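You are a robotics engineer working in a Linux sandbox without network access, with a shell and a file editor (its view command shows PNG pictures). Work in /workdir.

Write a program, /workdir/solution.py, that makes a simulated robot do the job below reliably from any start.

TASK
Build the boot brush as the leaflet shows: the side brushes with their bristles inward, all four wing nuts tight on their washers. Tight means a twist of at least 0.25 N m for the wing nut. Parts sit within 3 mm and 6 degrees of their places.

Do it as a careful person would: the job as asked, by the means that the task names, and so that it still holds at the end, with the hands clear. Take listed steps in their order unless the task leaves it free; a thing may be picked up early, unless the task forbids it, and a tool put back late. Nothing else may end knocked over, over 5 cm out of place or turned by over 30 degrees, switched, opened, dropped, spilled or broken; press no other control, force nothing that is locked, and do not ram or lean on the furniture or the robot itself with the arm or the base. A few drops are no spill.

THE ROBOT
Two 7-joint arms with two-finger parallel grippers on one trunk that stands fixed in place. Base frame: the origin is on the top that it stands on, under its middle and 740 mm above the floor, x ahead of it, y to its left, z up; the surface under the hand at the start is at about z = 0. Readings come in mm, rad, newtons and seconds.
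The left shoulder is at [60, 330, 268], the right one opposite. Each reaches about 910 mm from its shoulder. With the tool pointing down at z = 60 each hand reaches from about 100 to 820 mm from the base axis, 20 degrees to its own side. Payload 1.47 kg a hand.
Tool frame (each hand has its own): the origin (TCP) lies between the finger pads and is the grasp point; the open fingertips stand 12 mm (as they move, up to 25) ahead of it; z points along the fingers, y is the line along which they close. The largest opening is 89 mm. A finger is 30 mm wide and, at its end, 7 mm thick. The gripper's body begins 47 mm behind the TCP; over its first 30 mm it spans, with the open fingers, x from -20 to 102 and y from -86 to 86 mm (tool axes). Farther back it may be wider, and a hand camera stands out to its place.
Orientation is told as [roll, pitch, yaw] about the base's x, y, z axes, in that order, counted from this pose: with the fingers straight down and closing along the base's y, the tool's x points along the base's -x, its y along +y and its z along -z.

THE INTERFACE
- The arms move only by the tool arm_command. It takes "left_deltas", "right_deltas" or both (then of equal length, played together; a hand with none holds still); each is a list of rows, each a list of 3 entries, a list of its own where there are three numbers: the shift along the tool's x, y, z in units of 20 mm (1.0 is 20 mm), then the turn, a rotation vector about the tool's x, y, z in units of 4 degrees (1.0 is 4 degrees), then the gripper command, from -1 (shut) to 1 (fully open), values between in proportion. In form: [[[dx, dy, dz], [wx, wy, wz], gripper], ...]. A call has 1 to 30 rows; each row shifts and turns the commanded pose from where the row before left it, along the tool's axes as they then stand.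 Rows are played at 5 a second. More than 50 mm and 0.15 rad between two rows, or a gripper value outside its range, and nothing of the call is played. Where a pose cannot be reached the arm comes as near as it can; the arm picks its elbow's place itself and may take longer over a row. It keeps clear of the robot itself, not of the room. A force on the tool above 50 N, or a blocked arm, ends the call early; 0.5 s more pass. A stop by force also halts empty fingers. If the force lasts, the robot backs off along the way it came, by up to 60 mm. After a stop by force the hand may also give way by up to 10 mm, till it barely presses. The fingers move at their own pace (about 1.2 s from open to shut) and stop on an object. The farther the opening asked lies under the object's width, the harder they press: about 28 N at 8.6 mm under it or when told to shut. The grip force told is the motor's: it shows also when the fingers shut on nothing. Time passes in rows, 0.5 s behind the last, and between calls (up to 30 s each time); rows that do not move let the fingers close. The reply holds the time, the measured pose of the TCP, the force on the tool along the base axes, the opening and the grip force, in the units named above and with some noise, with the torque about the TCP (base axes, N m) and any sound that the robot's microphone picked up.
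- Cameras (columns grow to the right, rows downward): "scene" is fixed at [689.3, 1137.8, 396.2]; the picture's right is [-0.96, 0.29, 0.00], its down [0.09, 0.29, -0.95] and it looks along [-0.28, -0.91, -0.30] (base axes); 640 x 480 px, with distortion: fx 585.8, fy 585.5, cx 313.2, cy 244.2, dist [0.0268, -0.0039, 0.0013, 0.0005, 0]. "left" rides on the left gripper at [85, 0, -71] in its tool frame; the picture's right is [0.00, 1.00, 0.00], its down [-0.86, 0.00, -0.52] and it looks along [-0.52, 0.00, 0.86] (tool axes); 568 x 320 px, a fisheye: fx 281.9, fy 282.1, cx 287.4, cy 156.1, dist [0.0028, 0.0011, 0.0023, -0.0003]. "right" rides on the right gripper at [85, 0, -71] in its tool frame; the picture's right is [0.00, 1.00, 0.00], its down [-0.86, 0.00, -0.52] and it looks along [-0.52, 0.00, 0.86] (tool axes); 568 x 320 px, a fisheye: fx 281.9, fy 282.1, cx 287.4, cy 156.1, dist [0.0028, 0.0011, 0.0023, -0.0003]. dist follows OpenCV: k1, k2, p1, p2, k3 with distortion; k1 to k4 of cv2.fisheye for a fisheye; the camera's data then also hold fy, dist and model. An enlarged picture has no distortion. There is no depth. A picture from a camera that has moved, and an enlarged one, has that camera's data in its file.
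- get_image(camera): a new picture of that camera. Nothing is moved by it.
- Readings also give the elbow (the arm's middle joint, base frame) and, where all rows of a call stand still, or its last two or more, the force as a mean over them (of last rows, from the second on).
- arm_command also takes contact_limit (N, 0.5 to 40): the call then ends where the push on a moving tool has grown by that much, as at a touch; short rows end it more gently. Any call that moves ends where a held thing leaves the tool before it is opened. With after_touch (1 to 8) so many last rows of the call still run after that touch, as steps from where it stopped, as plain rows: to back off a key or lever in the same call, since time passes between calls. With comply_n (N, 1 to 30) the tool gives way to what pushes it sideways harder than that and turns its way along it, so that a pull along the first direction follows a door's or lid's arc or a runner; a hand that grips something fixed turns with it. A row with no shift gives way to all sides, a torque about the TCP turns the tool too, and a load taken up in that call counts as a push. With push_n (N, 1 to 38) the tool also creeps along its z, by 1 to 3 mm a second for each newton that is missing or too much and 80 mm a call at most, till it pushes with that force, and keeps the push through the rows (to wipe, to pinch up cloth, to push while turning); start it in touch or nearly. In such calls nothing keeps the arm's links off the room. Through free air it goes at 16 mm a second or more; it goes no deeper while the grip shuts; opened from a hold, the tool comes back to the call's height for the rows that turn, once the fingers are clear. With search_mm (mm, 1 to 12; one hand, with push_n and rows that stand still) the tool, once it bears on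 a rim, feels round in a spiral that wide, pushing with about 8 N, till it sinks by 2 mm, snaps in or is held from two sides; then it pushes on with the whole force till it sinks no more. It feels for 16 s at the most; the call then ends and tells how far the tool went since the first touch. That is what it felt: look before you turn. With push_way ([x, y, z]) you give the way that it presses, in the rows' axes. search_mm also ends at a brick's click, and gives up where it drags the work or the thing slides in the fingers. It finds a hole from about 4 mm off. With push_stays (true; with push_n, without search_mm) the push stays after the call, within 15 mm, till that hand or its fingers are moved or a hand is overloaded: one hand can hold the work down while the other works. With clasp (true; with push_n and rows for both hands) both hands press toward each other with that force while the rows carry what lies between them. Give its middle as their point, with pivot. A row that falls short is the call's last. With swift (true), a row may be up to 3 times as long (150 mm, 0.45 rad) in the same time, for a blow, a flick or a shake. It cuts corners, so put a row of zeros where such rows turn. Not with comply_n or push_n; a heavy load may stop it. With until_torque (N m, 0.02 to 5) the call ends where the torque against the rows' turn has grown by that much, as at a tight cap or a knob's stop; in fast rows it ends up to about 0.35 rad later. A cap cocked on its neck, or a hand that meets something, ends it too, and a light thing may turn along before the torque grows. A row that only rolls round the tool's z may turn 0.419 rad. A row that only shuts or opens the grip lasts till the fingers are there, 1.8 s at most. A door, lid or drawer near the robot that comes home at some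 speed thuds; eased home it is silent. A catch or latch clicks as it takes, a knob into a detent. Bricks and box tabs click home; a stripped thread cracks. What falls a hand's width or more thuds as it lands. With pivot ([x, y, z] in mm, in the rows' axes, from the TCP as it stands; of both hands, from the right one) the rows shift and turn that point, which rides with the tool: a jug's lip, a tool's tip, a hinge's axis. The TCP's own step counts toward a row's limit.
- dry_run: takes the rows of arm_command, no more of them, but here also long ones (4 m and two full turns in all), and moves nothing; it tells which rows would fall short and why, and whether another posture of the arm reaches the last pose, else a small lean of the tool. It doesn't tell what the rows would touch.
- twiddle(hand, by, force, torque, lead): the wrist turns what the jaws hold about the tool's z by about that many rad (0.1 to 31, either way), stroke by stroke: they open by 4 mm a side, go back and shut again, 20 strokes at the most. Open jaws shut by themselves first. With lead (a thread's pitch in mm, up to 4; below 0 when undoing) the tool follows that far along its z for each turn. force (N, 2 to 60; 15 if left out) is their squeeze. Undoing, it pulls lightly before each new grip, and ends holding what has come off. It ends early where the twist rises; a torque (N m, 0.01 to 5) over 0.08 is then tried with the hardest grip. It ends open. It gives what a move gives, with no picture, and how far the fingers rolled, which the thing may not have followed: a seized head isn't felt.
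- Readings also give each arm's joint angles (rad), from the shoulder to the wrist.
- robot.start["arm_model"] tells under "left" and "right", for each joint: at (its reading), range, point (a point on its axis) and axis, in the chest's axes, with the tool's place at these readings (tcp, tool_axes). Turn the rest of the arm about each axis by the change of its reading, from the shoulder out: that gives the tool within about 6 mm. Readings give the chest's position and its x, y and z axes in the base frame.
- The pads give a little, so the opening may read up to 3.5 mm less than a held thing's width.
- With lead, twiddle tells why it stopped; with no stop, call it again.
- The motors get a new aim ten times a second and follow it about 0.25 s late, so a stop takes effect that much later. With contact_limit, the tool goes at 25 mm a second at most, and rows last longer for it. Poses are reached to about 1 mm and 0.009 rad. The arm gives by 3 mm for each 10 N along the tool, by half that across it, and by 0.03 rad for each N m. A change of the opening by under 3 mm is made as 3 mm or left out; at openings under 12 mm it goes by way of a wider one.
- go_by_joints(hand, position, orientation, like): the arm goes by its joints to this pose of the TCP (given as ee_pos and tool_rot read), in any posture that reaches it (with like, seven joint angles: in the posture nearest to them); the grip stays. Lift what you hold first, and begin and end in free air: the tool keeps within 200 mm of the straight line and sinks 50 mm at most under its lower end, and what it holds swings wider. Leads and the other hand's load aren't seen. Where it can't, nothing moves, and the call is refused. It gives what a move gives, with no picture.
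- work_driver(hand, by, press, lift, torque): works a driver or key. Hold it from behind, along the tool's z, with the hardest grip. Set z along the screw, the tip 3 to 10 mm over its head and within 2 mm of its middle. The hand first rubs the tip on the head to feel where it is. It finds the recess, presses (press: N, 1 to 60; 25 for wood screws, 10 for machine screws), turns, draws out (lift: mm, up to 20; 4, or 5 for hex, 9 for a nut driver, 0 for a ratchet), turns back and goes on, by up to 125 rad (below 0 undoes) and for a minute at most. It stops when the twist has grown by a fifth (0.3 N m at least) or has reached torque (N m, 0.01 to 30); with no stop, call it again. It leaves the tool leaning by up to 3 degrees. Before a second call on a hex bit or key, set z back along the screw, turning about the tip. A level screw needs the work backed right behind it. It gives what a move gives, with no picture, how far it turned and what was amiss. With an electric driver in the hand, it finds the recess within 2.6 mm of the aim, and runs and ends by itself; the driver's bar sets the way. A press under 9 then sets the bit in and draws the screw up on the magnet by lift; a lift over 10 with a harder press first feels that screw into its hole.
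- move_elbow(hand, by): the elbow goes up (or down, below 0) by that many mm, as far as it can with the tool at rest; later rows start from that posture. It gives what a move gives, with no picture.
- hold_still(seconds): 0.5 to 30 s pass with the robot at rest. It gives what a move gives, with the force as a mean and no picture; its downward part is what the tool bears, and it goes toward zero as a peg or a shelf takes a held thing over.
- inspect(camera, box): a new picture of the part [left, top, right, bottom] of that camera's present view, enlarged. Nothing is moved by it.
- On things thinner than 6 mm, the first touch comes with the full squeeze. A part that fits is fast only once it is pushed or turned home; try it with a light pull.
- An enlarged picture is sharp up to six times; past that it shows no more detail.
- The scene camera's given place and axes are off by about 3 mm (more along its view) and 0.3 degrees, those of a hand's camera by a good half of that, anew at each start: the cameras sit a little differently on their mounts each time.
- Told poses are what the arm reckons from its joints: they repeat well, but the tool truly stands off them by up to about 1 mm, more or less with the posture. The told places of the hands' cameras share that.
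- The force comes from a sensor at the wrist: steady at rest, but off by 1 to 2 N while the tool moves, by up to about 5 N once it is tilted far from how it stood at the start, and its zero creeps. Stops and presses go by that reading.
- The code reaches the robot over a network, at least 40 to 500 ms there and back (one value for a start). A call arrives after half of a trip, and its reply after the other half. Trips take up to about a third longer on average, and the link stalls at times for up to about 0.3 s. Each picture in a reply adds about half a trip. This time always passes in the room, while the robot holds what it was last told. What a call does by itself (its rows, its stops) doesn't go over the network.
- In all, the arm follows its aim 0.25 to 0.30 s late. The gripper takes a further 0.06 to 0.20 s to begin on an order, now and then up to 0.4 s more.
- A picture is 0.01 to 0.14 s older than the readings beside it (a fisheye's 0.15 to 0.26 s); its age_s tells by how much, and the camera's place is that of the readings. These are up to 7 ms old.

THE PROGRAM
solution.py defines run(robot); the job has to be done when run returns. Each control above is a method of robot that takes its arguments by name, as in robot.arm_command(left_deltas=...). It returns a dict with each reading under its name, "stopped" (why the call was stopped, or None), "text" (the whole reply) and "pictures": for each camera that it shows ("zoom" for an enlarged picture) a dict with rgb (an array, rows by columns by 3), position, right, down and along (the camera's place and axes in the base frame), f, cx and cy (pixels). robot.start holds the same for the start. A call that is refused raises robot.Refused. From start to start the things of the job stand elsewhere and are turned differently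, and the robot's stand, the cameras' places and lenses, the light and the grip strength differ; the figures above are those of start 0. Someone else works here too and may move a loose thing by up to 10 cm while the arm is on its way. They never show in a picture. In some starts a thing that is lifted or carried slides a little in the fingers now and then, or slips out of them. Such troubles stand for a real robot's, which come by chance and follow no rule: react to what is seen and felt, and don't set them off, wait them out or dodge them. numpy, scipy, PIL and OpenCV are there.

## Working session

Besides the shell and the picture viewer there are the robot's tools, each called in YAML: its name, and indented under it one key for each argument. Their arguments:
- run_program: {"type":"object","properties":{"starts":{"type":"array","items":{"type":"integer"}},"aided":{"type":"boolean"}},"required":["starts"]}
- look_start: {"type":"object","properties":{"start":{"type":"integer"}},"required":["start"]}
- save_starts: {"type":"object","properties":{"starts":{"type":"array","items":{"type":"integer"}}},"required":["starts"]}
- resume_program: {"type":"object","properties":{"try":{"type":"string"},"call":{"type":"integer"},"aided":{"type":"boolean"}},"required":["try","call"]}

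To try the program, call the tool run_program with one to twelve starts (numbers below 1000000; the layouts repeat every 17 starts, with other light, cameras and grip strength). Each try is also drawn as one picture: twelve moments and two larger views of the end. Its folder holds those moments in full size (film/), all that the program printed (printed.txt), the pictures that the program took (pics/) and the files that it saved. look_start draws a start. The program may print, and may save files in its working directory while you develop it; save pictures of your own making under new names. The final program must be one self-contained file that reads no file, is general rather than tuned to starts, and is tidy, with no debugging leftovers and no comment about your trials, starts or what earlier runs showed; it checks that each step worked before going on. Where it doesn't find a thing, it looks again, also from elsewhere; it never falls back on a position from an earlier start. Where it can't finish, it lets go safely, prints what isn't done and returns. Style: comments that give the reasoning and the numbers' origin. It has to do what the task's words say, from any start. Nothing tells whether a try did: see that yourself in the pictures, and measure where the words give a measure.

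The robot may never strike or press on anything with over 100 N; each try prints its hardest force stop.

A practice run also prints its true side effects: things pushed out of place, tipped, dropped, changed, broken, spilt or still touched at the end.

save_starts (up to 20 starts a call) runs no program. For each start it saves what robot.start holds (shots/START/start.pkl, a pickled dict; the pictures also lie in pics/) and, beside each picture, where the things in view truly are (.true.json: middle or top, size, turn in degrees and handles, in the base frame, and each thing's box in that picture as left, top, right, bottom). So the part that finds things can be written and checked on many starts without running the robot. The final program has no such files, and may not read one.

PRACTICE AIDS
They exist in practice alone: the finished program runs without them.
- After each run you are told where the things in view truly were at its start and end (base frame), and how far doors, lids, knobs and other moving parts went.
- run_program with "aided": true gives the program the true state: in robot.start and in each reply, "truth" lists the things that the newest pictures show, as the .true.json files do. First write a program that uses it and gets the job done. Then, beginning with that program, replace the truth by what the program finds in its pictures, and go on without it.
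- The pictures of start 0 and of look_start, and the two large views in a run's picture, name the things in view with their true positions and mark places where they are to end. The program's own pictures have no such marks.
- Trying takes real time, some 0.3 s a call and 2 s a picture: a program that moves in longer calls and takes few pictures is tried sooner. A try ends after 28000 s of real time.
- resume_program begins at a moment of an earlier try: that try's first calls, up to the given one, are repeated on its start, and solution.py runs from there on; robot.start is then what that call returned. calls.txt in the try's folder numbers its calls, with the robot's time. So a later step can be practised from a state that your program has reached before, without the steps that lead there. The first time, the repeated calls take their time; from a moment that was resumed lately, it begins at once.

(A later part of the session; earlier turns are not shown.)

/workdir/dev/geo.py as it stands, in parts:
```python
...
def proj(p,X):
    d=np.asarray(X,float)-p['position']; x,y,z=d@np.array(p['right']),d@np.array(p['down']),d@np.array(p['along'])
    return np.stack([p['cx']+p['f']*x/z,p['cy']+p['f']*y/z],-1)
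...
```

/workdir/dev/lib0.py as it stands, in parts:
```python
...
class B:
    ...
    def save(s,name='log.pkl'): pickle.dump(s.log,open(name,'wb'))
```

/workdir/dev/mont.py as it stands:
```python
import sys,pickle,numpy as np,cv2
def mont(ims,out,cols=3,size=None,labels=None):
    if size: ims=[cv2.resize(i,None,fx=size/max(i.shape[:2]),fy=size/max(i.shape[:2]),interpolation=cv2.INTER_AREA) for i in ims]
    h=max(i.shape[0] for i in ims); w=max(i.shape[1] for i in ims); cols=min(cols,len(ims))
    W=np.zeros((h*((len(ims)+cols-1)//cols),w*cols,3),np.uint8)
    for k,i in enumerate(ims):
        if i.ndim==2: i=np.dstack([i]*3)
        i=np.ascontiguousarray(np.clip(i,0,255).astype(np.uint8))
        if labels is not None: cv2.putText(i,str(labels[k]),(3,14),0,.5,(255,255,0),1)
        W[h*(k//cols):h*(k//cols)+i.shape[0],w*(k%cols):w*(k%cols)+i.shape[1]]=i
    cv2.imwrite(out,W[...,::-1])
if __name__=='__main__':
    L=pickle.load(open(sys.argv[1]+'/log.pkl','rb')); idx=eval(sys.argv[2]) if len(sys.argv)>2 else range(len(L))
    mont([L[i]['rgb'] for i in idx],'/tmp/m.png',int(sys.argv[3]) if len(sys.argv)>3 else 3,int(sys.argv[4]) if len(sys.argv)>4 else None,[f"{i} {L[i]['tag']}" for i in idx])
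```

run_program:
  starts: [2,3,4,5,6,7,8,9]
  aided: true

```text
start 2: the program ran to its end; ended at 64 s after 43 calls; force stops 0; side effects: none; picture: runs/015_start2/film.png
truly, at the start (base frame, mm): boot brush base middle [386.0, 257.0, 66.0], turned -142.0 degrees; sole brush middle [507.0, 426.0, 22.0], turned -133.0 degrees; mud scraper middle [573.0, 465.0, 20.0], turned -133.0 degrees; side brush middle [717.0, 356.0, 25.0], turned 43.0 degrees; sole brush middle [242.0, 111.0, 22.0], turned -143.0 degrees; mud scraper middle [160.0, 83.0, 20.0], turned -132.0 degrees; side brush middle [332.0, -87.0, 25.0], turned 41.0 degrees; green spacer middle [562.0, 184.0, 18.0], turned -131.0 degrees; thick washer middle [460.0, 540.0, 4.0], turned -100.0 degrees; green spacer middle [622.0, 347.0, 18.0], turned -156.0 degrees; thick washer middle [584.0, 537.0, 4.0], turned -102.0 degrees; green spacer middle [434.0, 45.0, 18.0], turned -137.0 degrees; thick washer middle [55.0, 90.0, 4.0], turned -164.0 degrees; green spacer middle [282.0, -36.0, 18.0], turned -123.0 degrees; thick washer middle [149.0, 172.0, 4.0], turned -162.0 degrees; wing nut middle [669.0, 485.0, 11.0], turned -133.0 degrees
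truly, at the end (base frame, mm): boot brush base middle [386.0, 257.0, 66.0], turned -142.0 degrees; sole brush middle [507.0, 426.0, 22.0], turned -133.0 degrees; mud scraper middle [573.0, 465.0, 20.0], turned -133.0 degrees; side brush middle [717.0, 356.0, 25.0], turned 43.0 degrees; sole brush middle [242.0, 111.0, 22.0], turned -143.0 degrees; mud scraper middle [160.0, 83.0, 20.0], turned -132.0 degrees; side brush middle [332.0, -87.0, 25.0], turned 41.0 degrees; green spacer middle [562.0, 184.0, 18.0], turned -131.0 degrees; thick washer middle [460.0, 540.0, 4.0], turned -100.0 degrees; green spacer middle [622.0, 347.0, 18.0], turned -156.0 degrees; thick washer middle [584.0, 537.0, 4.0], turned -102.0 degrees; green spacer middle [434.0, 45.0, 18.0], turned -137.0 degrees; thick washer middle [55.0, 90.0, 4.0], turned -164.0 degrees; green spacer middle [282.0, -36.0, 18.0], turned -123.0 degrees; thick washer middle [149.0, 172.0, 4.0], turned -162.0 degrees; wing nut middle [669.0, 485.0, 11.0], turned -133.0 degrees

start 3: the program ran to its end; ended at 68 s after 43 calls; force stops 0; side effects: none; picture: runs/015_start3/film.png
truly, at the start (base frame, mm): boot brush base middle [407.0, 230.0, 66.0], turned -135.0 degrees; sole brush middle [501.0, 408.0, 22.0], turned -141.0 degrees; mud scraper middle [528.0, 499.0, 20.0], turned -124.0 degrees; side brush middle [690.0, 314.0, 25.0], turned 45.0 degrees; sole brush middle [240.0, 109.0, 22.0], turned -142.0 degrees; mud scraper middle [187.0, 48.0, 20.0], turned -135.0 degrees; side brush middle [288.0, -78.0, 25.0], turned 46.0 degrees; green spacer middle [588.0, 333.0, 18.0], turned -137.0 degrees; thick washer middle [489.0, 597.0, 4.0], turned -131.0 degrees; green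 spacer middle [609.0, 366.0, 18.0], turned -136.0 degrees; thick washer middle [571.0, 545.0, 4.0], turned -130.0 degrees; green spacer middle [338.0, 59.0, 18.0], turned -147.0 degrees; thick washer middle [124.0, 184.0, 4.0], turned -138.0 degrees; green spacer middle [413.0, 34.0, 18.0], turned -132.0 degrees; thick washer middle [97.0, 17.0, 4.0], turned -130.0 degrees; wing nut middle [601.0, 432.0, 11.0], turned -142.0 degrees
truly, at the end (base frame, mm): boot brush base middle [407.0, 230.0, 66.0], turned -135.0 degrees; sole brush middle [501.0, 408.0, 22.0], turned -141.0 degrees; mud scraper middle [528.0, 499.0, 20.0], turned -124.0 degrees; side brush middle [690.0, 314.0, 25.0], turned 45.0 degrees; sole brush middle [240.0, 109.0, 22.0], turned -142.0 degrees; mud scraper middle [187.0, 48.0, 20.0], turned -135.0 degrees; side brush middle [288.0, -78.0, 25.0], turned 46.0 degrees; green spacer middle [588.0, 333.0, 18.0], turned -137.0 degrees; thick washer middle [489.0, 597.0, 4.0], turned -131.0 degrees; green spacer middle [609.0, 366.0, 18.0], turned -136.0 degrees; thick washer middle [571.0, 545.0, 4.0], turned -130.0 degrees; green spacer middle [338.0, 59.0, 18.0], turned -147.0 degrees; thick washer middle [124.0, 184.0, 4.0], turned -138.0 degrees; green spacer middle [413.0, 34.0, 18.0], turned -132.0 degrees; thick washer middle [97.0, 17.0, 4.0], turned -130.0 degrees; wing nut middle [601.0, 432.0, 11.0], turned -142.0 degrees

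start 4: the program ran to its end; ended at 74 s after 43 calls; force stops 0; side effects: none; picture: runs/015_start4/film.png
truly, at the start (base frame, mm): boot brush base middle [383.0, 227.0, 66.0], turned -134.0 degrees; sole brush middle [471.0, 430.0, 22.0], turned -114.0 degrees; mud scraper middle [568.0, 449.0, 20.0], turned -134.0 degrees; side brush middle [731.0, 261.0, 25.0], turned 19.0 degrees; sole brush middle [238.0, 114.0, 22.0], turned -136.0 degrees; mud scraper middle [186.0, 64.0, 20.0], turned -132.0 degrees; side brush middle [357.0, -43.0, 25.0], turned 39.0 degrees; green spacer middle [592.0, 271.0, 18.0], turned -159.0 degrees; thick washer middle [575.0, 580.0, 4.0], turned -113.0 degrees; green spacer middle [648.0, 389.0, 18.0], turned -152.0 degrees; thick washer middle [645.0, 515.0, 4.0], turned -160.0 degrees; green spacer middle [313.0, 47.0, 18.0], turned -132.0 degrees; thick washer middle [137.0, 219.0, 4.0], turned -129.0 degrees; green spacer middle [257.0, -6.0, 18.0], turned -135.0 degrees; thick washer middle [92.0, 64.0, 4.0], turned -107.0 degrees; wing nut middle [654.0, 462.0, 11.0], turned -120.0 degrees
truly, at the end (base frame, mm): boot brush base middle [383.0, 227.0, 66.0], turned -134.0 degrees; sole brush middle [471.0, 430.0, 22.0], turned -114.0 degrees; mud scraper middle [568.0, 449.0, 20.0], turned -134.0 degrees; side brush middle [731.0, 261.0, 25.0], turned 19.0 degrees; sole brush middle [238.0, 114.0, 22.0], turned -136.0 degrees; mud scraper middle [186.0, 64.0, 20.0], turned -132.0 degrees; side brush middle [357.0, -43.0, 25.0], turned 39.0 degrees; green spacer middle [592.0, 271.0, 18.0], turned -159.0 degrees; thick washer middle [575.0, 580.0, 4.0], turned -113.0 degrees; green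 spacer middle [648.0, 389.0, 18.0], turned -152.0 degrees; thick washer middle [645.0, 515.0, 4.0], turned -160.0 degrees; green spacer middle [313.0, 47.0, 18.0], turned -132.0 degrees; thick washer middle [137.0, 219.0, 4.0], turned -129.0 degrees; green spacer middle [257.0, -6.0, 18.0], turned -135.0 degrees; thick washer middle [92.0, 64.0, 4.0], turned -107.0 degrees; wing nut middle [654.0, 462.0, 11.0], turned -120.0 degrees

start 5: the program ran to its end; ended at 77 s after 43 calls; force stops 0; side effects: none; picture: runs/015_start5/film.png
truly, at the start (base frame, mm): boot brush base middle [389.0, 248.0, 66.0], turned -140.0 degrees; sole brush middle [498.0, 421.0, 22.0], turned -134.0 degrees; mud scraper middle [569.0, 449.0, 20.0], turned -130.0 degrees; side brush middle [724.0, 301.0, 25.0], turned 38.0 degrees; sole brush middle [203.0, 141.0, 22.0], turned -139.0 degrees; mud scraper middle [190.0, 66.0, 20.0], turned -137.0 degrees; side brush middle [321.0, -72.0, 25.0], turned 51.0 degrees; green spacer middle [593.0, 326.0, 18.0], turned -131.0 degrees; thick washer middle [570.0, 559.0, 4.0], turned -131.0 degrees; green spacer middle [633.0, 364.0, 18.0], turned -156.0 degrees; thick washer middle [611.0, 510.0, 4.0], turned -118.0 degrees; green spacer middle [502.0, 54.0, 18.0], turned -169.0 degrees; thick washer middle [97.0, 127.0, 4.0], turned -111.0 degrees; green spacer middle [309.0, 78.0, 18.0], turned -108.0 degrees; thick washer middle [116.0, 39.0, 4.0], turned -156.0 degrees; wing nut middle [683.0, 495.0, 11.0], turned -158.0 degrees
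truly, at the end (base frame, mm): boot brush base middle [389.0, 248.0, 66.0], turned -140.0 degrees; sole brush middle [498.0, 421.0, 22.0], turned -134.0 degrees; mud scraper middle [569.0, 449.0, 20.0], turned -130.0 degrees; side brush middle [724.0, 301.0, 25.0], turned 38.0 degrees; sole brush middle [203.0, 141.0, 22.0], turned -139.0 degrees; mud scraper middle [190.0, 66.0, 20.0], turned -137.0 degrees; side brush middle [321.0, -72.0, 25.0], turned 51.0 degrees; green spacer middle [593.0, 326.0, 18.0], turned -131.0 degrees; thick washer middle [570.0, 559.0, 4.0], turned -131.0 degrees; green spacer middle [633.0, 364.0, 18.0], turned -156.0 degrees; thick washer middle [611.0, 510.0, 4.0], turned -118.0 degrees; green spacer middle [502.0, 54.0, 18.0], turned -169.0 degrees; thick washer middle [97.0, 127.0, 4.0], turned -111.0 degrees; green spacer middle [309.0, 78.0, 18.0], turned -108.0 degrees; thick washer middle [116.0, 39.0, 4.0], turned -156.0 degrees; wing nut middle [683.0, 495.0, 11.0], turned -158.0 degrees

start 6: the program ran to its end; ended at 67 s after 43 calls; force stops 0; side effects: none; picture: runs/015_start6/film.png
truly, at the start (base frame, mm): boot brush base middle [373.0, 255.0, 66.0], turned -131.0 degrees; sole brush middle [504.0, 412.0, 22.0], turned -140.0 degrees; mud scraper middle [541.0, 484.0, 20.0], turned -137.0 degrees; side brush middle [734.0, 287.0, 25.0], turned 37.0 degrees; sole brush middle [237.0, 111.0, 22.0], turned -130.0 degrees; mud scraper middle [156.0, 90.0, 20.0], turned -135.0 degrees; side brush middle [375.0, -28.0, 25.0], turned 52.0 degrees; green spacer middle [559.0, 221.0, 18.0], turned -119.0 degrees; thick washer middle [463.0, 580.0, 4.0], turned -148.0 degrees; green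 spacer middle [626.0, 301.0, 18.0], turned -145.0 degrees; thick washer middle [531.0, 558.0, 4.0], turned -118.0 degrees; green spacer middle [341.0, 43.0, 18.0], turned -140.0 degrees; thick washer middle [45.0, 121.0, 4.0], turned -112.0 degrees; green spacer middle [299.0, 23.0, 18.0], turned -127.0 degrees; thick washer middle [157.0, -34.0, 4.0], turned -130.0 degrees; wing nut middle [657.0, 439.0, 11.0], turned -150.0 degrees
truly, at the end (base frame, mm): boot brush base middle [373.0, 255.0, 66.0], turned -131.0 degrees; sole brush middle [504.0, 412.0, 22.0], turned -140.0 degrees; mud scraper middle [541.0, 484.0, 20.0], turned -137.0 degrees; side brush middle [734.0, 287.0, 25.0], turned 37.0 degrees; sole brush middle [237.0, 111.0, 22.0], turned -130.0 degrees; mud scraper middle [156.0, 90.0, 20.0], turned -135.0 degrees; side brush middle [375.0, -28.0, 25.0], turned 52.0 degrees; green spacer middle [559.0, 221.0, 18.0], turned -119.0 degrees; thick washer middle [463.0, 580.0, 4.0], turned -148.0 degrees; green spacer middle [626.0, 301.0, 18.0], turned -145.0 degrees; thick washer middle [531.0, 558.0, 4.0], turned -118.0 degrees; green spacer middle [341.0, 43.0, 18.0], turned -140.0 degrees; thick washer middle [45.0, 121.0, 4.0], turned -112.0 degrees; green spacer middle [299.0, 23.0, 18.0], turned -127.0 degrees; thick washer middle [157.0, -34.0, 4.0], turned -130.0 degrees; wing nut middle [657.0, 439.0, 11.0], turned -150.0 degrees

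start 7: the program ran to its end; ended at 84 s after 43 calls; force stops 0; side effects: none; picture: runs/015_start7/film.png
truly, at the start (base frame, mm): boot brush base middle [382.0, 247.0, 66.0], turned -135.0 degrees; sole brush middle [517.0, 390.0, 22.0], turned -146.0 degrees; mud scraper middle [543.0, 475.0, 20.0], turned -130.0 degrees; side brush middle [673.0, 306.0, 25.0], turned 47.0 degrees; sole brush middle [223.0, 131.0, 22.0], turned -126.0 degrees; mud scraper middle [159.0, 80.0, 20.0], turned -137.0 degrees; side brush middle [337.0, -38.0, 25.0], turned 44.0 degrees; green spacer middle [592.0, 318.0, 18.0], turned -127.0 degrees; thick washer middle [497.0, 571.0, 4.0], turned -121.0 degrees; green spacer middle [638.0, 382.0, 18.0], turned -144.0 degrees; thick washer middle [613.0, 520.0, 4.0], turned -141.0 degrees; green spacer middle [433.0, 97.0, 18.0], turned -150.0 degrees; thick washer middle [79.0, 86.0, 4.0], turned -129.0 degrees; green spacer middle [267.0, 32.0, 18.0], turned -132.0 degrees; thick washer middle [188.0, -11.0, 4.0], turned -140.0 degrees; wing nut middle [675.0, 460.0, 11.0], turned -142.0 degrees
truly, at the end (base frame, mm): boot brush base middle [382.0, 247.0, 66.0], turned -135.0 degrees; sole brush middle [517.0, 390.0, 22.0], turned -146.0 degrees; mud scraper middle [543.0, 475.0, 20.0], turned -130.0 degrees; side brush middle [673.0, 306.0, 25.0], turned 47.0 degrees; sole brush middle [223.0, 131.0, 22.0], turned -126.0 degrees; mud scraper middle [159.0, 80.0, 20.0], turned -137.0 degrees; side brush middle [337.0, -38.0, 25.0], turned 44.0 degrees; green spacer middle [592.0, 318.0, 18.0], turned -127.0 degrees; thick washer middle [497.0, 571.0, 4.0], turned -121.0 degrees; green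 spacer middle [638.0, 382.0, 18.0], turned -144.0 degrees; thick washer middle [613.0, 520.0, 4.0], turned -141.0 degrees; green spacer middle [433.0, 97.0, 18.0], turned -150.0 degrees; thick washer middle [79.0, 86.0, 4.0], turned -129.0 degrees; green spacer middle [267.0, 32.0, 18.0], turned -132.0 degrees; thick washer middle [188.0, -11.0, 4.0], turned -140.0 degrees; wing nut middle [675.0, 460.0, 11.0], turned -142.0 degrees

start 8: the program ran to its end; ended at 66 s after 43 calls; force stops 0; side effects: none; picture: runs/015_start8/film.png
truly, at the start (base frame, mm): boot brush base middle [390.0, 255.0, 66.0], turned -131.0 degrees; sole brush middle [502.0, 422.0, 22.0], turned -128.0 degrees; mud scraper middle [569.0, 463.0, 20.0], turned -141.0 degrees; side brush middle [690.0, 314.0, 25.0], turned 45.0 degrees; sole brush middle [237.0, 117.0, 22.0], turned -143.0 degrees; mud scraper middle [185.0, 51.0, 20.0], turned -136.0 degrees; side brush middle [301.0, -63.0, 25.0], turned 45.0 degrees; green spacer middle [570.0, 352.0, 18.0], turned -134.0 degrees; thick washer middle [598.0, 570.0, 4.0], turned -166.0 degrees; green spacer middle [644.0, 371.0, 18.0], turned -158.0 degrees; thick washer middle [608.0, 330.0, 4.0], turned -112.0 degrees; green spacer middle [309.0, 50.0, 18.0], turned -128.0 degrees; thick washer middle [143.0, 184.0, 4.0], turned -115.0 degrees; green spacer middle [283.0, 7.0, 18.0], turned -135.0 degrees; thick washer middle [70.0, 79.0, 4.0], turned -160.0 degrees; wing nut middle [683.0, 497.0, 11.0], turned -115.0 degrees
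truly, at the end (base frame, mm): boot brush base middle [390.0, 255.0, 66.0], turned -131.0 degrees; sole brush middle [502.0, 422.0, 22.0], turned -128.0 degrees; mud scraper middle [569.0, 463.0, 20.0], turned -141.0 degrees; side brush middle [690.0, 314.0, 25.0], turned 45.0 degrees; sole brush middle [237.0, 117.0, 22.0], turned -143.0 degrees; mud scraper middle [185.0, 51.0, 20.0], turned -136.0 degrees; side brush middle [301.0, -63.0, 25.0], turned 45.0 degrees; green spacer middle [570.0, 352.0, 18.0], turned -134.0 degrees; thick washer middle [598.0, 570.0, 4.0], turned -166.0 degrees; green spacer middle [644.0, 371.0, 18.0], turned -158.0 degrees; thick washer middle [608.0, 330.0, 4.0], turned -112.0 degrees; green spacer middle [309.0, 50.0, 18.0], turned -128.0 degrees; thick washer middle [143.0, 184.0, 4.0], turned -115.0 degrees; green spacer middle [283.0, 7.0, 18.0], turned -135.0 degrees; thick washer middle [70.0, 79.0, 4.0], turned -160.0 degrees; wing nut middle [683.0, 497.0, 11.0], turned -115.0 degrees

start 9: the program ran to its end; ended at 71 s after 43 calls; force stops 0; side effects: none; picture: runs/015_start9/film.png
truly, at the start (base frame, mm): boot brush base middle [393.0, 238.0, 66.0], turned -134.0 degrees; sole brush middle [507.0, 414.0, 22.0], turned -129.0 degrees; mud scraper middle [583.0, 442.0, 20.0], turned -131.0 degrees; side brush middle [733.0, 289.0, 25.0], turned 50.0 degrees; sole brush middle [182.0, 194.0, 22.0], turned -136.0 degrees; mud scraper middle [142.0, 120.0, 20.0], turned -138.0 degrees; side brush middle [322.0, -53.0, 25.0], turned 45.0 degrees; green spacer middle [615.0, 300.0, 18.0], turned -110.0 degrees; thick washer middle [620.0, 555.0, 4.0], turned -103.0 degrees; green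 spacer middle [653.0, 345.0, 18.0], turned -132.0 degrees; thick washer middle [513.0, 506.0, 4.0], turned -136.0 degrees; green spacer middle [302.0, 77.0, 18.0], turned -136.0 degrees; thick washer middle [25.0, 166.0, 4.0], turned -143.0 degrees; green spacer middle [232.0, 58.0, 18.0], turned -109.0 degrees; thick washer middle [74.0, 48.0, 4.0], turned -136.0 degrees; wing nut middle [651.0, 470.0, 11.0], turned -127.0 degrees
truly, at the end (base frame, mm): boot brush base middle [393.0, 238.0, 66.0], turned -134.0 degrees; sole brush middle [507.0, 414.0, 22.0], turned -129.0 degrees; mud scraper middle [583.0, 442.0, 20.0], turned -131.0 degrees; side brush middle [733.0, 289.0, 25.0], turned 50.0 degrees; sole brush middle [182.0, 194.0, 22.0], turned -136.0 degrees; mud scraper middle [142.0, 120.0, 20.0], turned -138.0 degrees; side brush middle [322.0, -53.0, 25.0], turned 45.0 degrees; green spacer middle [615.0, 300.0, 18.0], turned -110.0 degrees; thick washer middle [620.0, 555.0, 4.0], turned -103.0 degrees; green spacer middle [653.0, 345.0, 18.0], turned -132.0 degrees; thick washer middle [513.0, 506.0, 4.0], turned -136.0 degrees; green spacer middle [302.0, 77.0, 18.0], turned -136.0 degrees; thick washer middle [25.0, 166.0, 4.0], turned -143.0 degrees; green spacer middle [232.0, 58.0, 18.0], turned -109.0 degrees; thick washer middle [74.0, 48.0, 4.0], turned -136.0 degrees; wing nut middle [651.0, 470.0, 11.0], turned -127.0 degrees
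```

run_program:
  starts: [10,11,12,13,14,15,16]
  aided: true

```text
start 10: the program ran to its end; ended at 75 s after 43 calls; force stops 0; side effects: none; picture: runs/016_start10/film.png
truly, at the start (base frame, mm): boot brush base middle [382.0, 253.0, 66.0], turned -126.0 degrees; sole brush middle [526.0, 401.0, 22.0], turned -130.0 degrees; mud scraper middle [578.0, 445.0, 20.0], turned -135.0 degrees; side brush middle [743.0, 303.0, 25.0], turned 57.0 degrees; sole brush middle [241.0, 117.0, 22.0], turned -137.0 degrees; mud scraper middle [139.0, 102.0, 20.0], turned -133.0 degrees; side brush middle [322.0, -53.0, 25.0], turned 45.0 degrees; green spacer middle [617.0, 313.0, 18.0], turned -126.0 degrees; thick washer middle [482.0, 549.0, 4.0], turned -142.0 degrees; green spacer middle [627.0, 219.0, 18.0], turned -127.0 degrees; thick washer middle [582.0, 535.0, 4.0], turned -112.0 degrees; green spacer middle [335.0, 41.0, 18.0], turned -120.0 degrees; thick washer middle [35.0, 149.0, 4.0], turned -97.0 degrees; green spacer middle [307.0, 9.0, 18.0], turned -136.0 degrees; thick washer middle [236.0, 34.0, 4.0], turned -126.0 degrees; wing nut middle [716.0, 385.0, 11.0], turned -145.0 degrees
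truly, at the end (base frame, mm): boot brush base middle [382.0, 253.0, 66.0], turned -126.0 degrees; sole brush middle [526.0, 401.0, 22.0], turned -130.0 degrees; mud scraper middle [578.0, 445.0, 20.0], turned -135.0 degrees; side brush middle [743.0, 303.0, 25.0], turned 57.0 degrees; sole brush middle [241.0, 117.0, 22.0], turned -137.0 degrees; mud scraper middle [139.0, 102.0, 20.0], turned -133.0 degrees; side brush middle [322.0, -53.0, 25.0], turned 45.0 degrees; green spacer middle [617.0, 313.0, 18.0], turned -126.0 degrees; thick washer middle [482.0, 549.0, 4.0], turned -142.0 degrees; green spacer middle [627.0, 219.0, 18.0], turned -127.0 degrees; thick washer middle [582.0, 535.0, 4.0], turned -112.0 degrees; green spacer middle [335.0, 41.0, 18.0], turned -120.0 degrees; thick washer middle [35.0, 149.0, 4.0], turned -97.0 degrees; green spacer middle [307.0, 9.0, 18.0], turned -136.0 degrees; thick washer middle [236.0, 34.0, 4.0], turned -126.0 degrees; wing nut middle [716.0, 385.0, 11.0], turned -145.0 degrees

start 11: the program ran to its end; ended at 80 s after 43 calls; force stops 0; side effects: none; picture: runs/016_start11/film.png
truly, at the start (base frame, mm): boot brush base middle [394.0, 241.0, 66.0], turned -136.0 degrees; sole brush middle [517.0, 392.0, 22.0], turned -144.0 degrees; mud scraper middle [554.0, 466.0, 20.0], turned -140.0 degrees; side brush middle [634.0, 219.0, 25.0], turned 48.0 degrees; sole brush middle [196.0, 142.0, 22.0], turned -132.0 degrees; mud scraper middle [146.0, 100.0, 20.0], turned -137.0 degrees; side brush middle [388.0, -27.0, 25.0], turned 39.0 degrees; green spacer middle [597.0, 321.0, 18.0], turned -153.0 degrees; thick washer middle [542.0, 575.0, 4.0], turned -141.0 degrees; green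 spacer middle [643.0, 387.0, 18.0], turned -143.0 degrees; thick washer middle [461.0, 517.0, 4.0], turned -127.0 degrees; green spacer middle [321.0, 35.0, 18.0], turned -132.0 degrees; thick washer middle [122.0, 217.0, 4.0], turned -124.0 degrees; green spacer middle [282.0, -12.0, 18.0], turned -106.0 degrees; thick washer middle [128.0, 0.0, 4.0], turned -138.0 degrees; wing nut middle [728.0, 366.0, 11.0], turned -134.0 degrees
truly, at the end (base frame, mm): boot brush base middle [394.0, 241.0, 66.0], turned -136.0 degrees; sole brush middle [517.0, 392.0, 22.0], turned -144.0 degrees; mud scraper middle [554.0, 466.0, 20.0], turned -140.0 degrees; side brush middle [634.0, 219.0, 25.0], turned 48.0 degrees; sole brush middle [196.0, 142.0, 22.0], turned -132.0 degrees; mud scraper middle [146.0, 100.0, 20.0], turned -137.0 degrees; side brush middle [388.0, -27.0, 25.0], turned 39.0 degrees; green spacer middle [597.0, 321.0, 18.0], turned -153.0 degrees; thick washer middle [542.0, 575.0, 4.0], turned -141.0 degrees; green spacer middle [643.0, 387.0, 18.0], turned -143.0 degrees; thick washer middle [461.0, 517.0, 4.0], turned -127.0 degrees; green spacer middle [321.0, 35.0, 18.0], turned -132.0 degrees; thick washer middle [122.0, 217.0, 4.0], turned -124.0 degrees; green spacer middle [282.0, -12.0, 18.0], turned -106.0 degrees; thick washer middle [128.0, 0.0, 4.0], turned -138.0 degrees; wing nut middle [728.0, 366.0, 11.0], turned -134.0 degrees

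start 12: the program ran to its end; ended at 66 s after 43 calls; force stops 0; side effects: none; picture: runs/016_start12/film.png
truly, at the start (base frame, mm): boot brush base middle [395.0, 249.0, 66.0], turned -139.0 degrees; sole brush middle [507.0, 423.0, 22.0], turned -130.0 degrees; mud scraper middle [586.0, 449.0, 20.0], turned -136.0 degrees; side brush middle [690.0, 314.0, 25.0], turned 45.0 degrees; sole brush middle [194.0, 167.0, 22.0], turned -139.0 degrees; mud scraper middle [184.0, 62.0, 20.0], turned -137.0 degrees; side brush middle [372.0, -86.0, 25.0], turned 72.0 degrees; green spacer middle [595.0, 202.0, 18.0], turned -101.0 degrees; thick washer middle [494.0, 554.0, 4.0], turned -116.0 degrees; green spacer middle [607.0, 341.0, 18.0], turned -115.0 degrees; thick washer middle [625.0, 509.0, 4.0], turned -146.0 degrees; green spacer middle [284.0, 73.0, 18.0], turned -162.0 degrees; thick washer middle [70.0, 165.0, 4.0], turned -105.0 degrees; green spacer middle [319.0, 42.0, 18.0], turned -107.0 degrees; thick washer middle [102.0, 20.0, 4.0], turned -138.0 degrees; wing nut middle [691.0, 467.0, 11.0], turned -145.0 degrees
truly, at the end (base frame, mm): boot brush base middle [395.0, 249.0, 66.0], turned -139.0 degrees; sole brush middle [507.0, 423.0, 22.0], turned -130.0 degrees; mud scraper middle [586.0, 449.0, 20.0], turned -136.0 degrees; side brush middle [690.0, 314.0, 25.0], turned 45.0 degrees; sole brush middle [194.0, 167.0, 22.0], turned -139.0 degrees; mud scraper middle [184.0, 62.0, 20.0], turned -137.0 degrees; side brush middle [372.0, -86.0, 25.0], turned 72.0 degrees; green spacer middle [595.0, 202.0, 18.0], turned -101.0 degrees; thick washer middle [494.0, 554.0, 4.0], turned -116.0 degrees; green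 spacer middle [607.0, 341.0, 18.0], turned -115.0 degrees; thick washer middle [625.0, 509.0, 4.0], turned -146.0 degrees; green spacer middle [284.0, 73.0, 18.0], turned -162.0 degrees; thick washer middle [70.0, 165.0, 4.0], turned -105.0 degrees; green spacer middle [319.0, 42.0, 18.0], turned -107.0 degrees; thick washer middle [102.0, 20.0, 4.0], turned -138.0 degrees; wing nut middle [691.0, 467.0, 11.0], turned -145.0 degrees

start 13: the program ran to its end; ended at 79 s after 43 calls; force stops 0; side effects: none; picture: runs/016_start13/film.png
truly, at the start (base frame, mm): boot brush base middle [383.0, 248.0, 66.0], turned -135.0 degrees; sole brush middle [519.0, 376.0, 22.0], turned -131.0 degrees; mud scraper middle [560.0, 457.0, 20.0], turned -140.0 degrees; side brush middle [681.0, 325.0, 25.0], turned 44.0 degrees; sole brush middle [247.0, 101.0, 22.0], turned -136.0 degrees; mud scraper middle [187.0, 79.0, 20.0], turned -136.0 degrees; side brush middle [339.0, -43.0, 25.0], turned 41.0 degrees; green spacer middle [601.0, 323.0, 18.0], turned -132.0 degrees; thick washer middle [635.0, 396.0, 4.0], turned -118.0 degrees; green spacer middle [598.0, 197.0, 18.0], turned -171.0 degrees; thick washer middle [559.0, 548.0, 4.0], turned -134.0 degrees; green spacer middle [447.0, 92.0, 18.0], turned -136.0 degrees; thick washer middle [66.0, 162.0, 4.0], turned -109.0 degrees; green spacer middle [306.0, 21.0, 18.0], turned -106.0 degrees; thick washer middle [78.0, 80.0, 4.0], turned -115.0 degrees; wing nut middle [671.0, 479.0, 11.0], turned -111.0 degrees
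truly, at the end (base frame, mm): boot brush base middle [383.0, 248.0, 66.0], turned -135.0 degrees; sole brush middle [519.0, 376.0, 22.0], turned -131.0 degrees; mud scraper middle [560.0, 457.0, 20.0], turned -140.0 degrees; side brush middle [681.0, 325.0, 25.0], turned 44.0 degrees; sole brush middle [247.0, 101.0, 22.0], turned -136.0 degrees; mud scraper middle [187.0, 79.0, 20.0], turned -136.0 degrees; side brush middle [339.0, -43.0, 25.0], turned 41.0 degrees; green spacer middle [601.0, 323.0, 18.0], turned -132.0 degrees; thick washer middle [635.0, 396.0, 4.0], turned -118.0 degrees; green spacer middle [598.0, 197.0, 18.0], turned -171.0 degrees; thick washer middle [559.0, 548.0, 4.0], turned -134.0 degrees; green spacer middle [447.0, 92.0, 18.0], turned -136.0 degrees; thick washer middle [66.0, 162.0, 4.0], turned -109.0 degrees; green spacer middle [306.0, 21.0, 18.0], turned -106.0 degrees; thick washer middle [78.0, 80.0, 4.0], turned -115.0 degrees; wing nut middle [671.0, 479.0, 11.0], turned -111.0 degrees

start 14: the program ran to its end; ended at 68 s after 43 calls; force stops 0; side effects: none; picture: runs/016_start14/film.png
truly, at the start (base frame, mm): boot brush base middle [383.0, 257.0, 66.0], turned -136.0 degrees; sole brush middle [464.0, 461.0, 22.0], turned -136.0 degrees; mud scraper middle [562.0, 461.0, 20.0], turned -129.0 degrees; side brush middle [679.0, 314.0, 25.0], turned 45.0 degrees; sole brush middle [204.0, 167.0, 22.0], turned -144.0 degrees; mud scraper middle [178.0, 76.0, 20.0], turned -132.0 degrees; side brush middle [382.0, 10.0, 25.0], turned 43.0 degrees; green spacer middle [552.0, 376.0, 18.0], turned -130.0 degrees; thick washer middle [507.0, 602.0, 4.0], turned -150.0 degrees; green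 spacer middle [613.0, 336.0, 18.0], turned -118.0 degrees; thick washer middle [600.0, 520.0, 4.0], turned -108.0 degrees; green spacer middle [257.0, 74.0, 18.0], turned -121.0 degrees; thick washer middle [41.0, 123.0, 4.0], turned -128.0 degrees; green spacer middle [284.0, 107.0, 18.0], turned -123.0 degrees; thick washer middle [285.0, 28.0, 4.0], turned -144.0 degrees; wing nut middle [721.0, 450.0, 11.0], turned -143.0 degrees
truly, at the end (base frame, mm): boot brush base middle [383.0, 257.0, 66.0], turned -136.0 degrees; sole brush middle [464.0, 461.0, 22.0], turned -136.0 degrees; mud scraper middle [562.0, 461.0, 20.0], turned -129.0 degrees; side brush middle [679.0, 314.0, 25.0], turned 45.0 degrees; sole brush middle [204.0, 167.0, 22.0], turned -144.0 degrees; mud scraper middle [178.0, 76.0, 20.0], turned -132.0 degrees; side brush middle [382.0, 10.0, 25.0], turned 43.0 degrees; green spacer middle [552.0, 376.0, 18.0], turned -130.0 degrees; thick washer middle [507.0, 602.0, 4.0], turned -150.0 degrees; green spacer middle [613.0, 336.0, 18.0], turned -118.0 degrees; thick washer middle [600.0, 520.0, 4.0], turned -108.0 degrees; green spacer middle [257.0, 74.0, 18.0], turned -121.0 degrees; thick washer middle [41.0, 123.0, 4.0], turned -128.0 degrees; green spacer middle [284.0, 107.0, 18.0], turned -123.0 degrees; thick washer middle [285.0, 28.0, 4.0], turned -144.0 degrees; wing nut middle [721.0, 450.0, 11.0], turned -143.0 degrees

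start 15: the program ran to its end; ended at 67 s after 43 calls; force stops 0; side effects: none; picture: runs/016_start15/film.png
truly, at the start (base frame, mm): boot brush base middle [396.0, 259.0, 66.0], turned -131.0 degrees; sole brush middle [474.0, 446.0, 22.0], turned -138.0 degrees; mud scraper middle [574.0, 443.0, 20.0], turned -142.0 degrees; side brush middle [608.0, 235.0, 25.0], turned 43.0 degrees; sole brush middle [214.0, 140.0, 22.0], turned -130.0 degrees; mud scraper middle [193.0, 64.0, 20.0], turned -136.0 degrees; side brush middle [299.0, -70.0, 25.0], turned 44.0 degrees; green spacer middle [571.0, 335.0, 18.0], turned -126.0 degrees; thick washer middle [456.0, 547.0, 4.0], turned -128.0 degrees; green spacer middle [628.0, 343.0, 18.0], turned -141.0 degrees; thick washer middle [500.0, 509.0, 4.0], turned -96.0 degrees; green spacer middle [406.0, 41.0, 18.0], turned -140.0 degrees; thick washer middle [102.0, 172.0, 4.0], turned -148.0 degrees; green spacer middle [312.0, 25.0, 18.0], turned -150.0 degrees; thick washer middle [125.0, 69.0, 4.0], turned -134.0 degrees; wing nut middle [551.0, 379.0, 11.0], turned -149.0 degrees
truly, at the end (base frame, mm): boot brush base middle [396.0, 259.0, 66.0], turned -131.0 degrees; sole brush middle [474.0, 446.0, 22.0], turned -138.0 degrees; mud scraper middle [574.0, 443.0, 20.0], turned -142.0 degrees; side brush middle [608.0, 235.0, 25.0], turned 43.0 degrees; sole brush middle [214.0, 140.0, 22.0], turned -130.0 degrees; mud scraper middle [193.0, 64.0, 20.0], turned -136.0 degrees; side brush middle [299.0, -70.0, 25.0], turned 44.0 degrees; green spacer middle [571.0, 335.0, 18.0], turned -126.0 degrees; thick washer middle [456.0, 547.0, 4.0], turned -128.0 degrees; green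 spacer middle [628.0, 343.0, 18.0], turned -141.0 degrees; thick washer middle [500.0, 509.0, 4.0], turned -96.0 degrees; green spacer middle [406.0, 41.0, 18.0], turned -140.0 degrees; thick washer middle [102.0, 172.0, 4.0], turned -148.0 degrees; green spacer middle [312.0, 25.0, 18.0], turned -150.0 degrees; thick washer middle [125.0, 69.0, 4.0], turned -134.0 degrees; wing nut middle [551.0, 379.0, 11.0], turned -149.0 degrees

start 16: the program ran to its end; ended at 76 s after 43 calls; force stops 0; side effects: none; picture: runs/016_start16/film.png
truly, at the start (base frame, mm): boot brush base middle [407.0, 230.0, 66.0], turned -135.0 degrees; sole brush middle [498.0, 430.0, 22.0], turned -127.0 degrees; mud scraper middle [529.0, 498.0, 20.0], turned -139.0 degrees; side brush middle [689.0, 320.0, 25.0], turned 49.0 degrees; sole brush middle [188.0, 164.0, 22.0], turned -144.0 degrees; mud scraper middle [180.0, 68.0, 20.0], turned -128.0 degrees; side brush middle [379.0, -114.0, 25.0], turned 80.0 degrees; green spacer middle [588.0, 200.0, 18.0], turned -139.0 degrees; thick washer middle [572.0, 544.0, 4.0], turned -160.0 degrees; green spacer middle [597.0, 380.0, 18.0], turned -140.0 degrees; thick washer middle [533.0, 587.0, 4.0], turned -105.0 degrees; green spacer middle [253.0, 92.0, 18.0], turned -108.0 degrees; thick washer middle [77.0, 124.0, 4.0], turned -169.0 degrees; green spacer middle [320.0, 7.0, 18.0], turned -116.0 degrees; thick washer middle [133.0, 32.0, 4.0], turned -111.0 degrees; wing nut middle [709.0, 462.0, 11.0], turned -136.0 degrees
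truly, at the end (base frame, mm): boot brush base middle [407.0, 230.0, 66.0], turned -135.0 degrees; sole brush middle [498.0, 430.0, 22.0], turned -127.0 degrees; mud scraper middle [529.0, 498.0, 20.0], turned -139.0 degrees; side brush middle [689.0, 320.0, 25.0], turned 49.0 degrees; sole brush middle [188.0, 164.0, 22.0], turned -144.0 degrees; mud scraper middle [180.0, 68.0, 20.0], turned -128.0 degrees; side brush middle [379.0, -114.0, 25.0], turned 80.0 degrees; green spacer middle [588.0, 200.0, 18.0], turned -139.0 degrees; thick washer middle [572.0, 544.0, 4.0], turned -160.0 degrees; green spacer middle [597.0, 380.0, 18.0], turned -140.0 degrees; thick washer middle [533.0, 587.0, 4.0], turned -105.0 degrees; green spacer middle [253.0, 92.0, 18.0], turned -108.0 degrees; thick washer middle [77.0, 124.0, 4.0], turned -169.0 degrees; green spacer middle [320.0, 7.0, 18.0], turned -116.0 degrees; thick washer middle [133.0, 32.0, 4.0], turned -111.0 degrees; wing nut middle [709.0, 462.0, 11.0], turned -136.0 degrees
```

```bash
cd /workdir; cat runs/01[56]*/printed.txt; python3 - <<'E'
import pickle,sys,glob
sys.path.insert(0,'dev')
from mont import mont
ims=[];lab=[]
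for s in range(17):
    d=glob.glob(f'runs/01[456]_start{s}')[0]
    L=pickle.load(open(d+'/log.pkl','rb'))
    if s>0 and s%2==0 or s==1:
      for i in(4,12): ims.append(L[i]['rgb']); lab.append(f'{s}:{i}')
mont(ims,'/tmp/m.png',6,330,lab)
E
```

```text
(no output)
```

View /tmp/m.png

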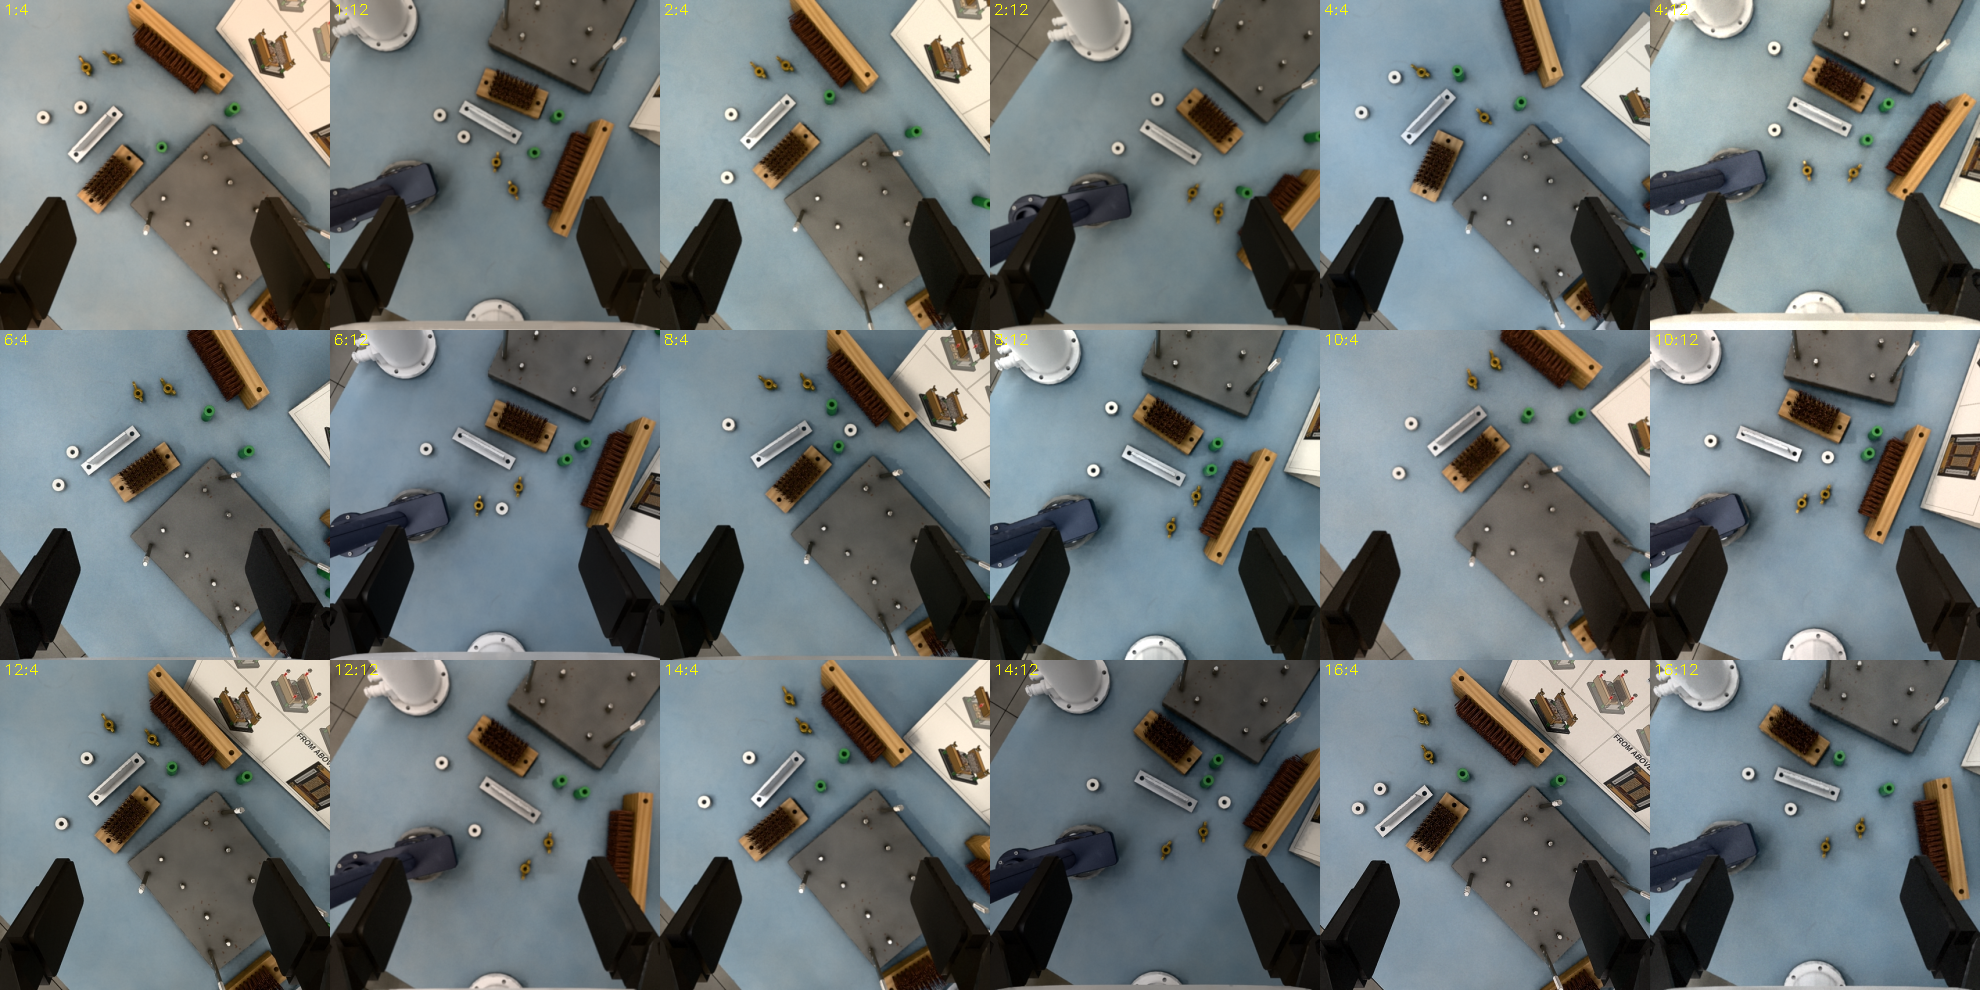

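```bash
cd /workdir; cat > dev/data.py <<'E'
import pickle,glob,numpy as np
def survey(s):
    d=glob.glob(f'/workdir/runs/01[456]_start{s}')[0]
    L=pickle.load(open(d+'/log.pkl','rb'))
    return L
def truth(s): return survey(s)[0]['truth']
E
python3 - <<'E'
import sys; sys.path.insert(0,'dev')
from data import *; from geo import *
import collections
from PIL import Image,ImageDraw
S=collections.defaultdict(list)
def feat(c): 
    c=np.log(np.asarray(c,float)+8); return np.stack([c[...,0]-c[...,1],c[...,2]-c[...,1],c[...,1]],-1)
for s in range(17):
    L=survey(s); T=L[0]['truth']
    for i in(4,12):
        p=L[i]; im=p['rgb']; F=feat(cv2.GaussianBlur(im,(0,0),.8))
        m=(F[...,1]-F[...,0])>np.percentile(F[...,1]-F[...,0],45); tab=np.median(F[m],0)
        if i==4: print(s,'table',np.median(im[m],0),tab,'finger',np.median(im[450:480,60:90].reshape(-1,3),0),end=' | ')
        else: print(np.median(im[m],0),tab,np.median(im[450:480,60:90].reshape(-1,3),0))
        def add(n,X):
            uv=proj(p,X).round().astype(int); ok=(uv.min(1)>0)&(uv[:,0]<567)&(uv[:,1]<330)
            if ok.any(): S[n].append(F[uv[ok,1],uv[ok,0]]-tab)
        rng=np.random.default_rng(0)
        for t in T:
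            a=np.radians(t['yaw']); R=np.array([[np.cos(a),-np.sin(a),0],[np.sin(a),np.cos(a),0],[0,0,1]]); c=np.array([*t['centre'][:2],0])
            def box(lo,hi,n=60): return rng.uniform(lo,hi,(n,3))@R.T+c
            def ring(r,z): a=rng.uniform(0,7,40); return np.c_[r*np.cos(a),r*np.sin(a),0*a+z]+c
            n=t['name']
            if n.startswith('boot'): add('plate',box([-120,-40,22],[120,40,22]))
            if n.startswith('side'): add('wood',box([-80,-22,50],[80,-11,50])); add('bristle',box([-60,5,40],[60,20,40]))
            if n.startswith('sole'): add('bristle',box([-15,-35,40],[15,35,40]))
            if n.startswith('mud'): add('steel',box([-9,-40,6],[9,40,6]))
            if n.startswith('green'): add('green',ring(7,36))
            if n.startswith('thick'): add('washer',ring(8,8))
            if n.startswith('wing'): add('brass',ring(6.5,11))
        S['table'].append(F[m][::900]-tab)
W=Image.new('RGB',(1600,800),'white'); d=ImageDraw.Draw(W)
col=dict(plate='black',wood='orange',bristle='red',steel='purple',green='green',washer='cyan',brass='gold',table='blue')
for n,v in S.items():
    v=np.concatenate(v); print(n,np.percentile(v,[5,50,95],axis=0).T.round(2).tolist())
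    for a,b,l in v[::max(1,len(v)//700)]:
        d.point((300+a*300,150-b*300),col[n]); d.point((301+a*300,150-b*300),col[n]); d.ellipse((900+(a-b)*200,200-l*250,902+(a-b)*200,202-l*250),col[n])
W.save('/tmp/m.png')
E
```

```text
0 table [125. 141. 153.] [-0.11  0.09  5.  ] finger [12. 11.  8.] | [102. 122. 133.] [-0.16  0.08  4.87] [10. 12.  9.]
1 table [154. 160. 159.] [-0.05 -0.01  5.12] finger [29. 21. 10.] | [111. 122. 125.] [-0.09  0.02  4.87] [23. 18.  9.]
2 table [141. 158. 161.] [-0.11  0.02  5.11] finger [17. 14.  8.] | [112. 126. 129.] [-0.11  0.02  4.9 ] [11. 11.  8.]
3 table [100. 121. 139.] [-0.18  0.13  4.87] finger [5. 6. 8.] | [ 80.  97. 109.] [-0.16  0.11  4.65] [ 4.  7. 10.]
4 table [131. 154. 168.] [-0.16  0.09  5.09] finger [12. 13. 11.] | [146. 165. 168.] [-0.11  0.02  5.15] [17. 19. 17.]
5 table [129. 139. 141.] [-0.07  0.02  4.98] finger [21. 15.  7.] | [122. 141. 152.] [-0.13  0.07  5.  ] [25. 20. 13.]
6 table [129. 149. 160.] [-0.14  0.07  5.06] finger [12. 11.  9.] | [110. 129. 142.] [-0.14  0.1   4.92] [ 8. 10. 11.]
7 table [110. 128. 140.] [-0.14  0.09  4.91] finger [6. 7. 5.] | [104. 116. 122.] [-0.11  0.05  4.82] [6. 7. 7.]
8 table [121. 140. 149.] [-0.14  0.06  5.  ] finger [7. 8. 6.] | [116. 140. 152.] [-0.18  0.08  5.  ] [10. 14. 12.]
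9 table [161. 172. 176.] [-0.07  0.02  5.19] finger [32. 24. 14.] | [116. 128. 132.] [-0.09  0.03  4.91] [23. 17. 11.]
10 table [143. 158. 167.] [-0.1   0.05  5.11] finger [18. 14.  9.] | [132. 149. 160.] [-0.12  0.07  5.06] [24. 21. 16.]
11 table [125. 145. 158.] [-0.14  0.08  5.03] finger [12. 12. 11.] | [101. 125. 141.] [-0.2   0.11  4.89] [ 8. 12. 14.]
12 table [126. 143. 150.] [-0.12  0.04  5.02] finger [14. 12.  8.] | [115. 128. 135.] [-0.09  0.05  4.91] [16. 15. 11.]
13 table [121. 149. 166.] [-0.2   0.11  5.06] finger [16. 13.  9.] | [121. 134. 139.] [-0.09  0.04  4.96] [15. 12.  9.]
14 table [128. 147. 156.] [-0.13  0.06  5.04] finger [11. 10.  7.] | [ 83.  97. 106.] [-0.14  0.09  4.65] [4. 5. 4.]
15 table [114. 134. 156.] [-0.15  0.15  4.96] finger [ 7. 12. 19.] | [ 95. 118. 142.] [-0.19  0.17  4.84] [ 8. 14. 24.]
16 table [127. 143. 154.] [-0.11  0.07  5.02] finger [12. 12. 11.] | [113. 134. 148.] [-0.16  0.09  4.96] [14. 17. 18.]
plate [[0.14, 0.16, 0.18], [-0.15, -0.12, -0.1], [-0.45, -0.36, -0.26]]
bristle [[0.53, 0.73, 0.98], [-0.87, -0.6, -0.31], [-2.44, -1.74, -1.28]]
steel [[0.08, 0.13, 0.15], [-0.09, -0.07, -0.03], [-0.31, 0.13, 0.5]]
wood [[0.37, 0.4, 0.44], [-0.61, -0.54, -0.49], [-0.13, -0.01, 0.1]]
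green [[-0.66, -0.51, -0.3], [-0.78, -0.64, -0.35], [-0.47, -0.11, 0.03]]
washer [[0.11, 0.15, 0.18], [-0.13, -0.1, -0.08], [0.13, 0.45, 0.58]]
brass [[0.2, 0.36, 0.41], [-1.51, -1.1, -0.47], [-1.02, -0.44, -0.14]]
table [[-0.05, 0.0, 0.03], [-0.02, 0.0, 0.05], [-0.77, 0.0, 0.16]]
```

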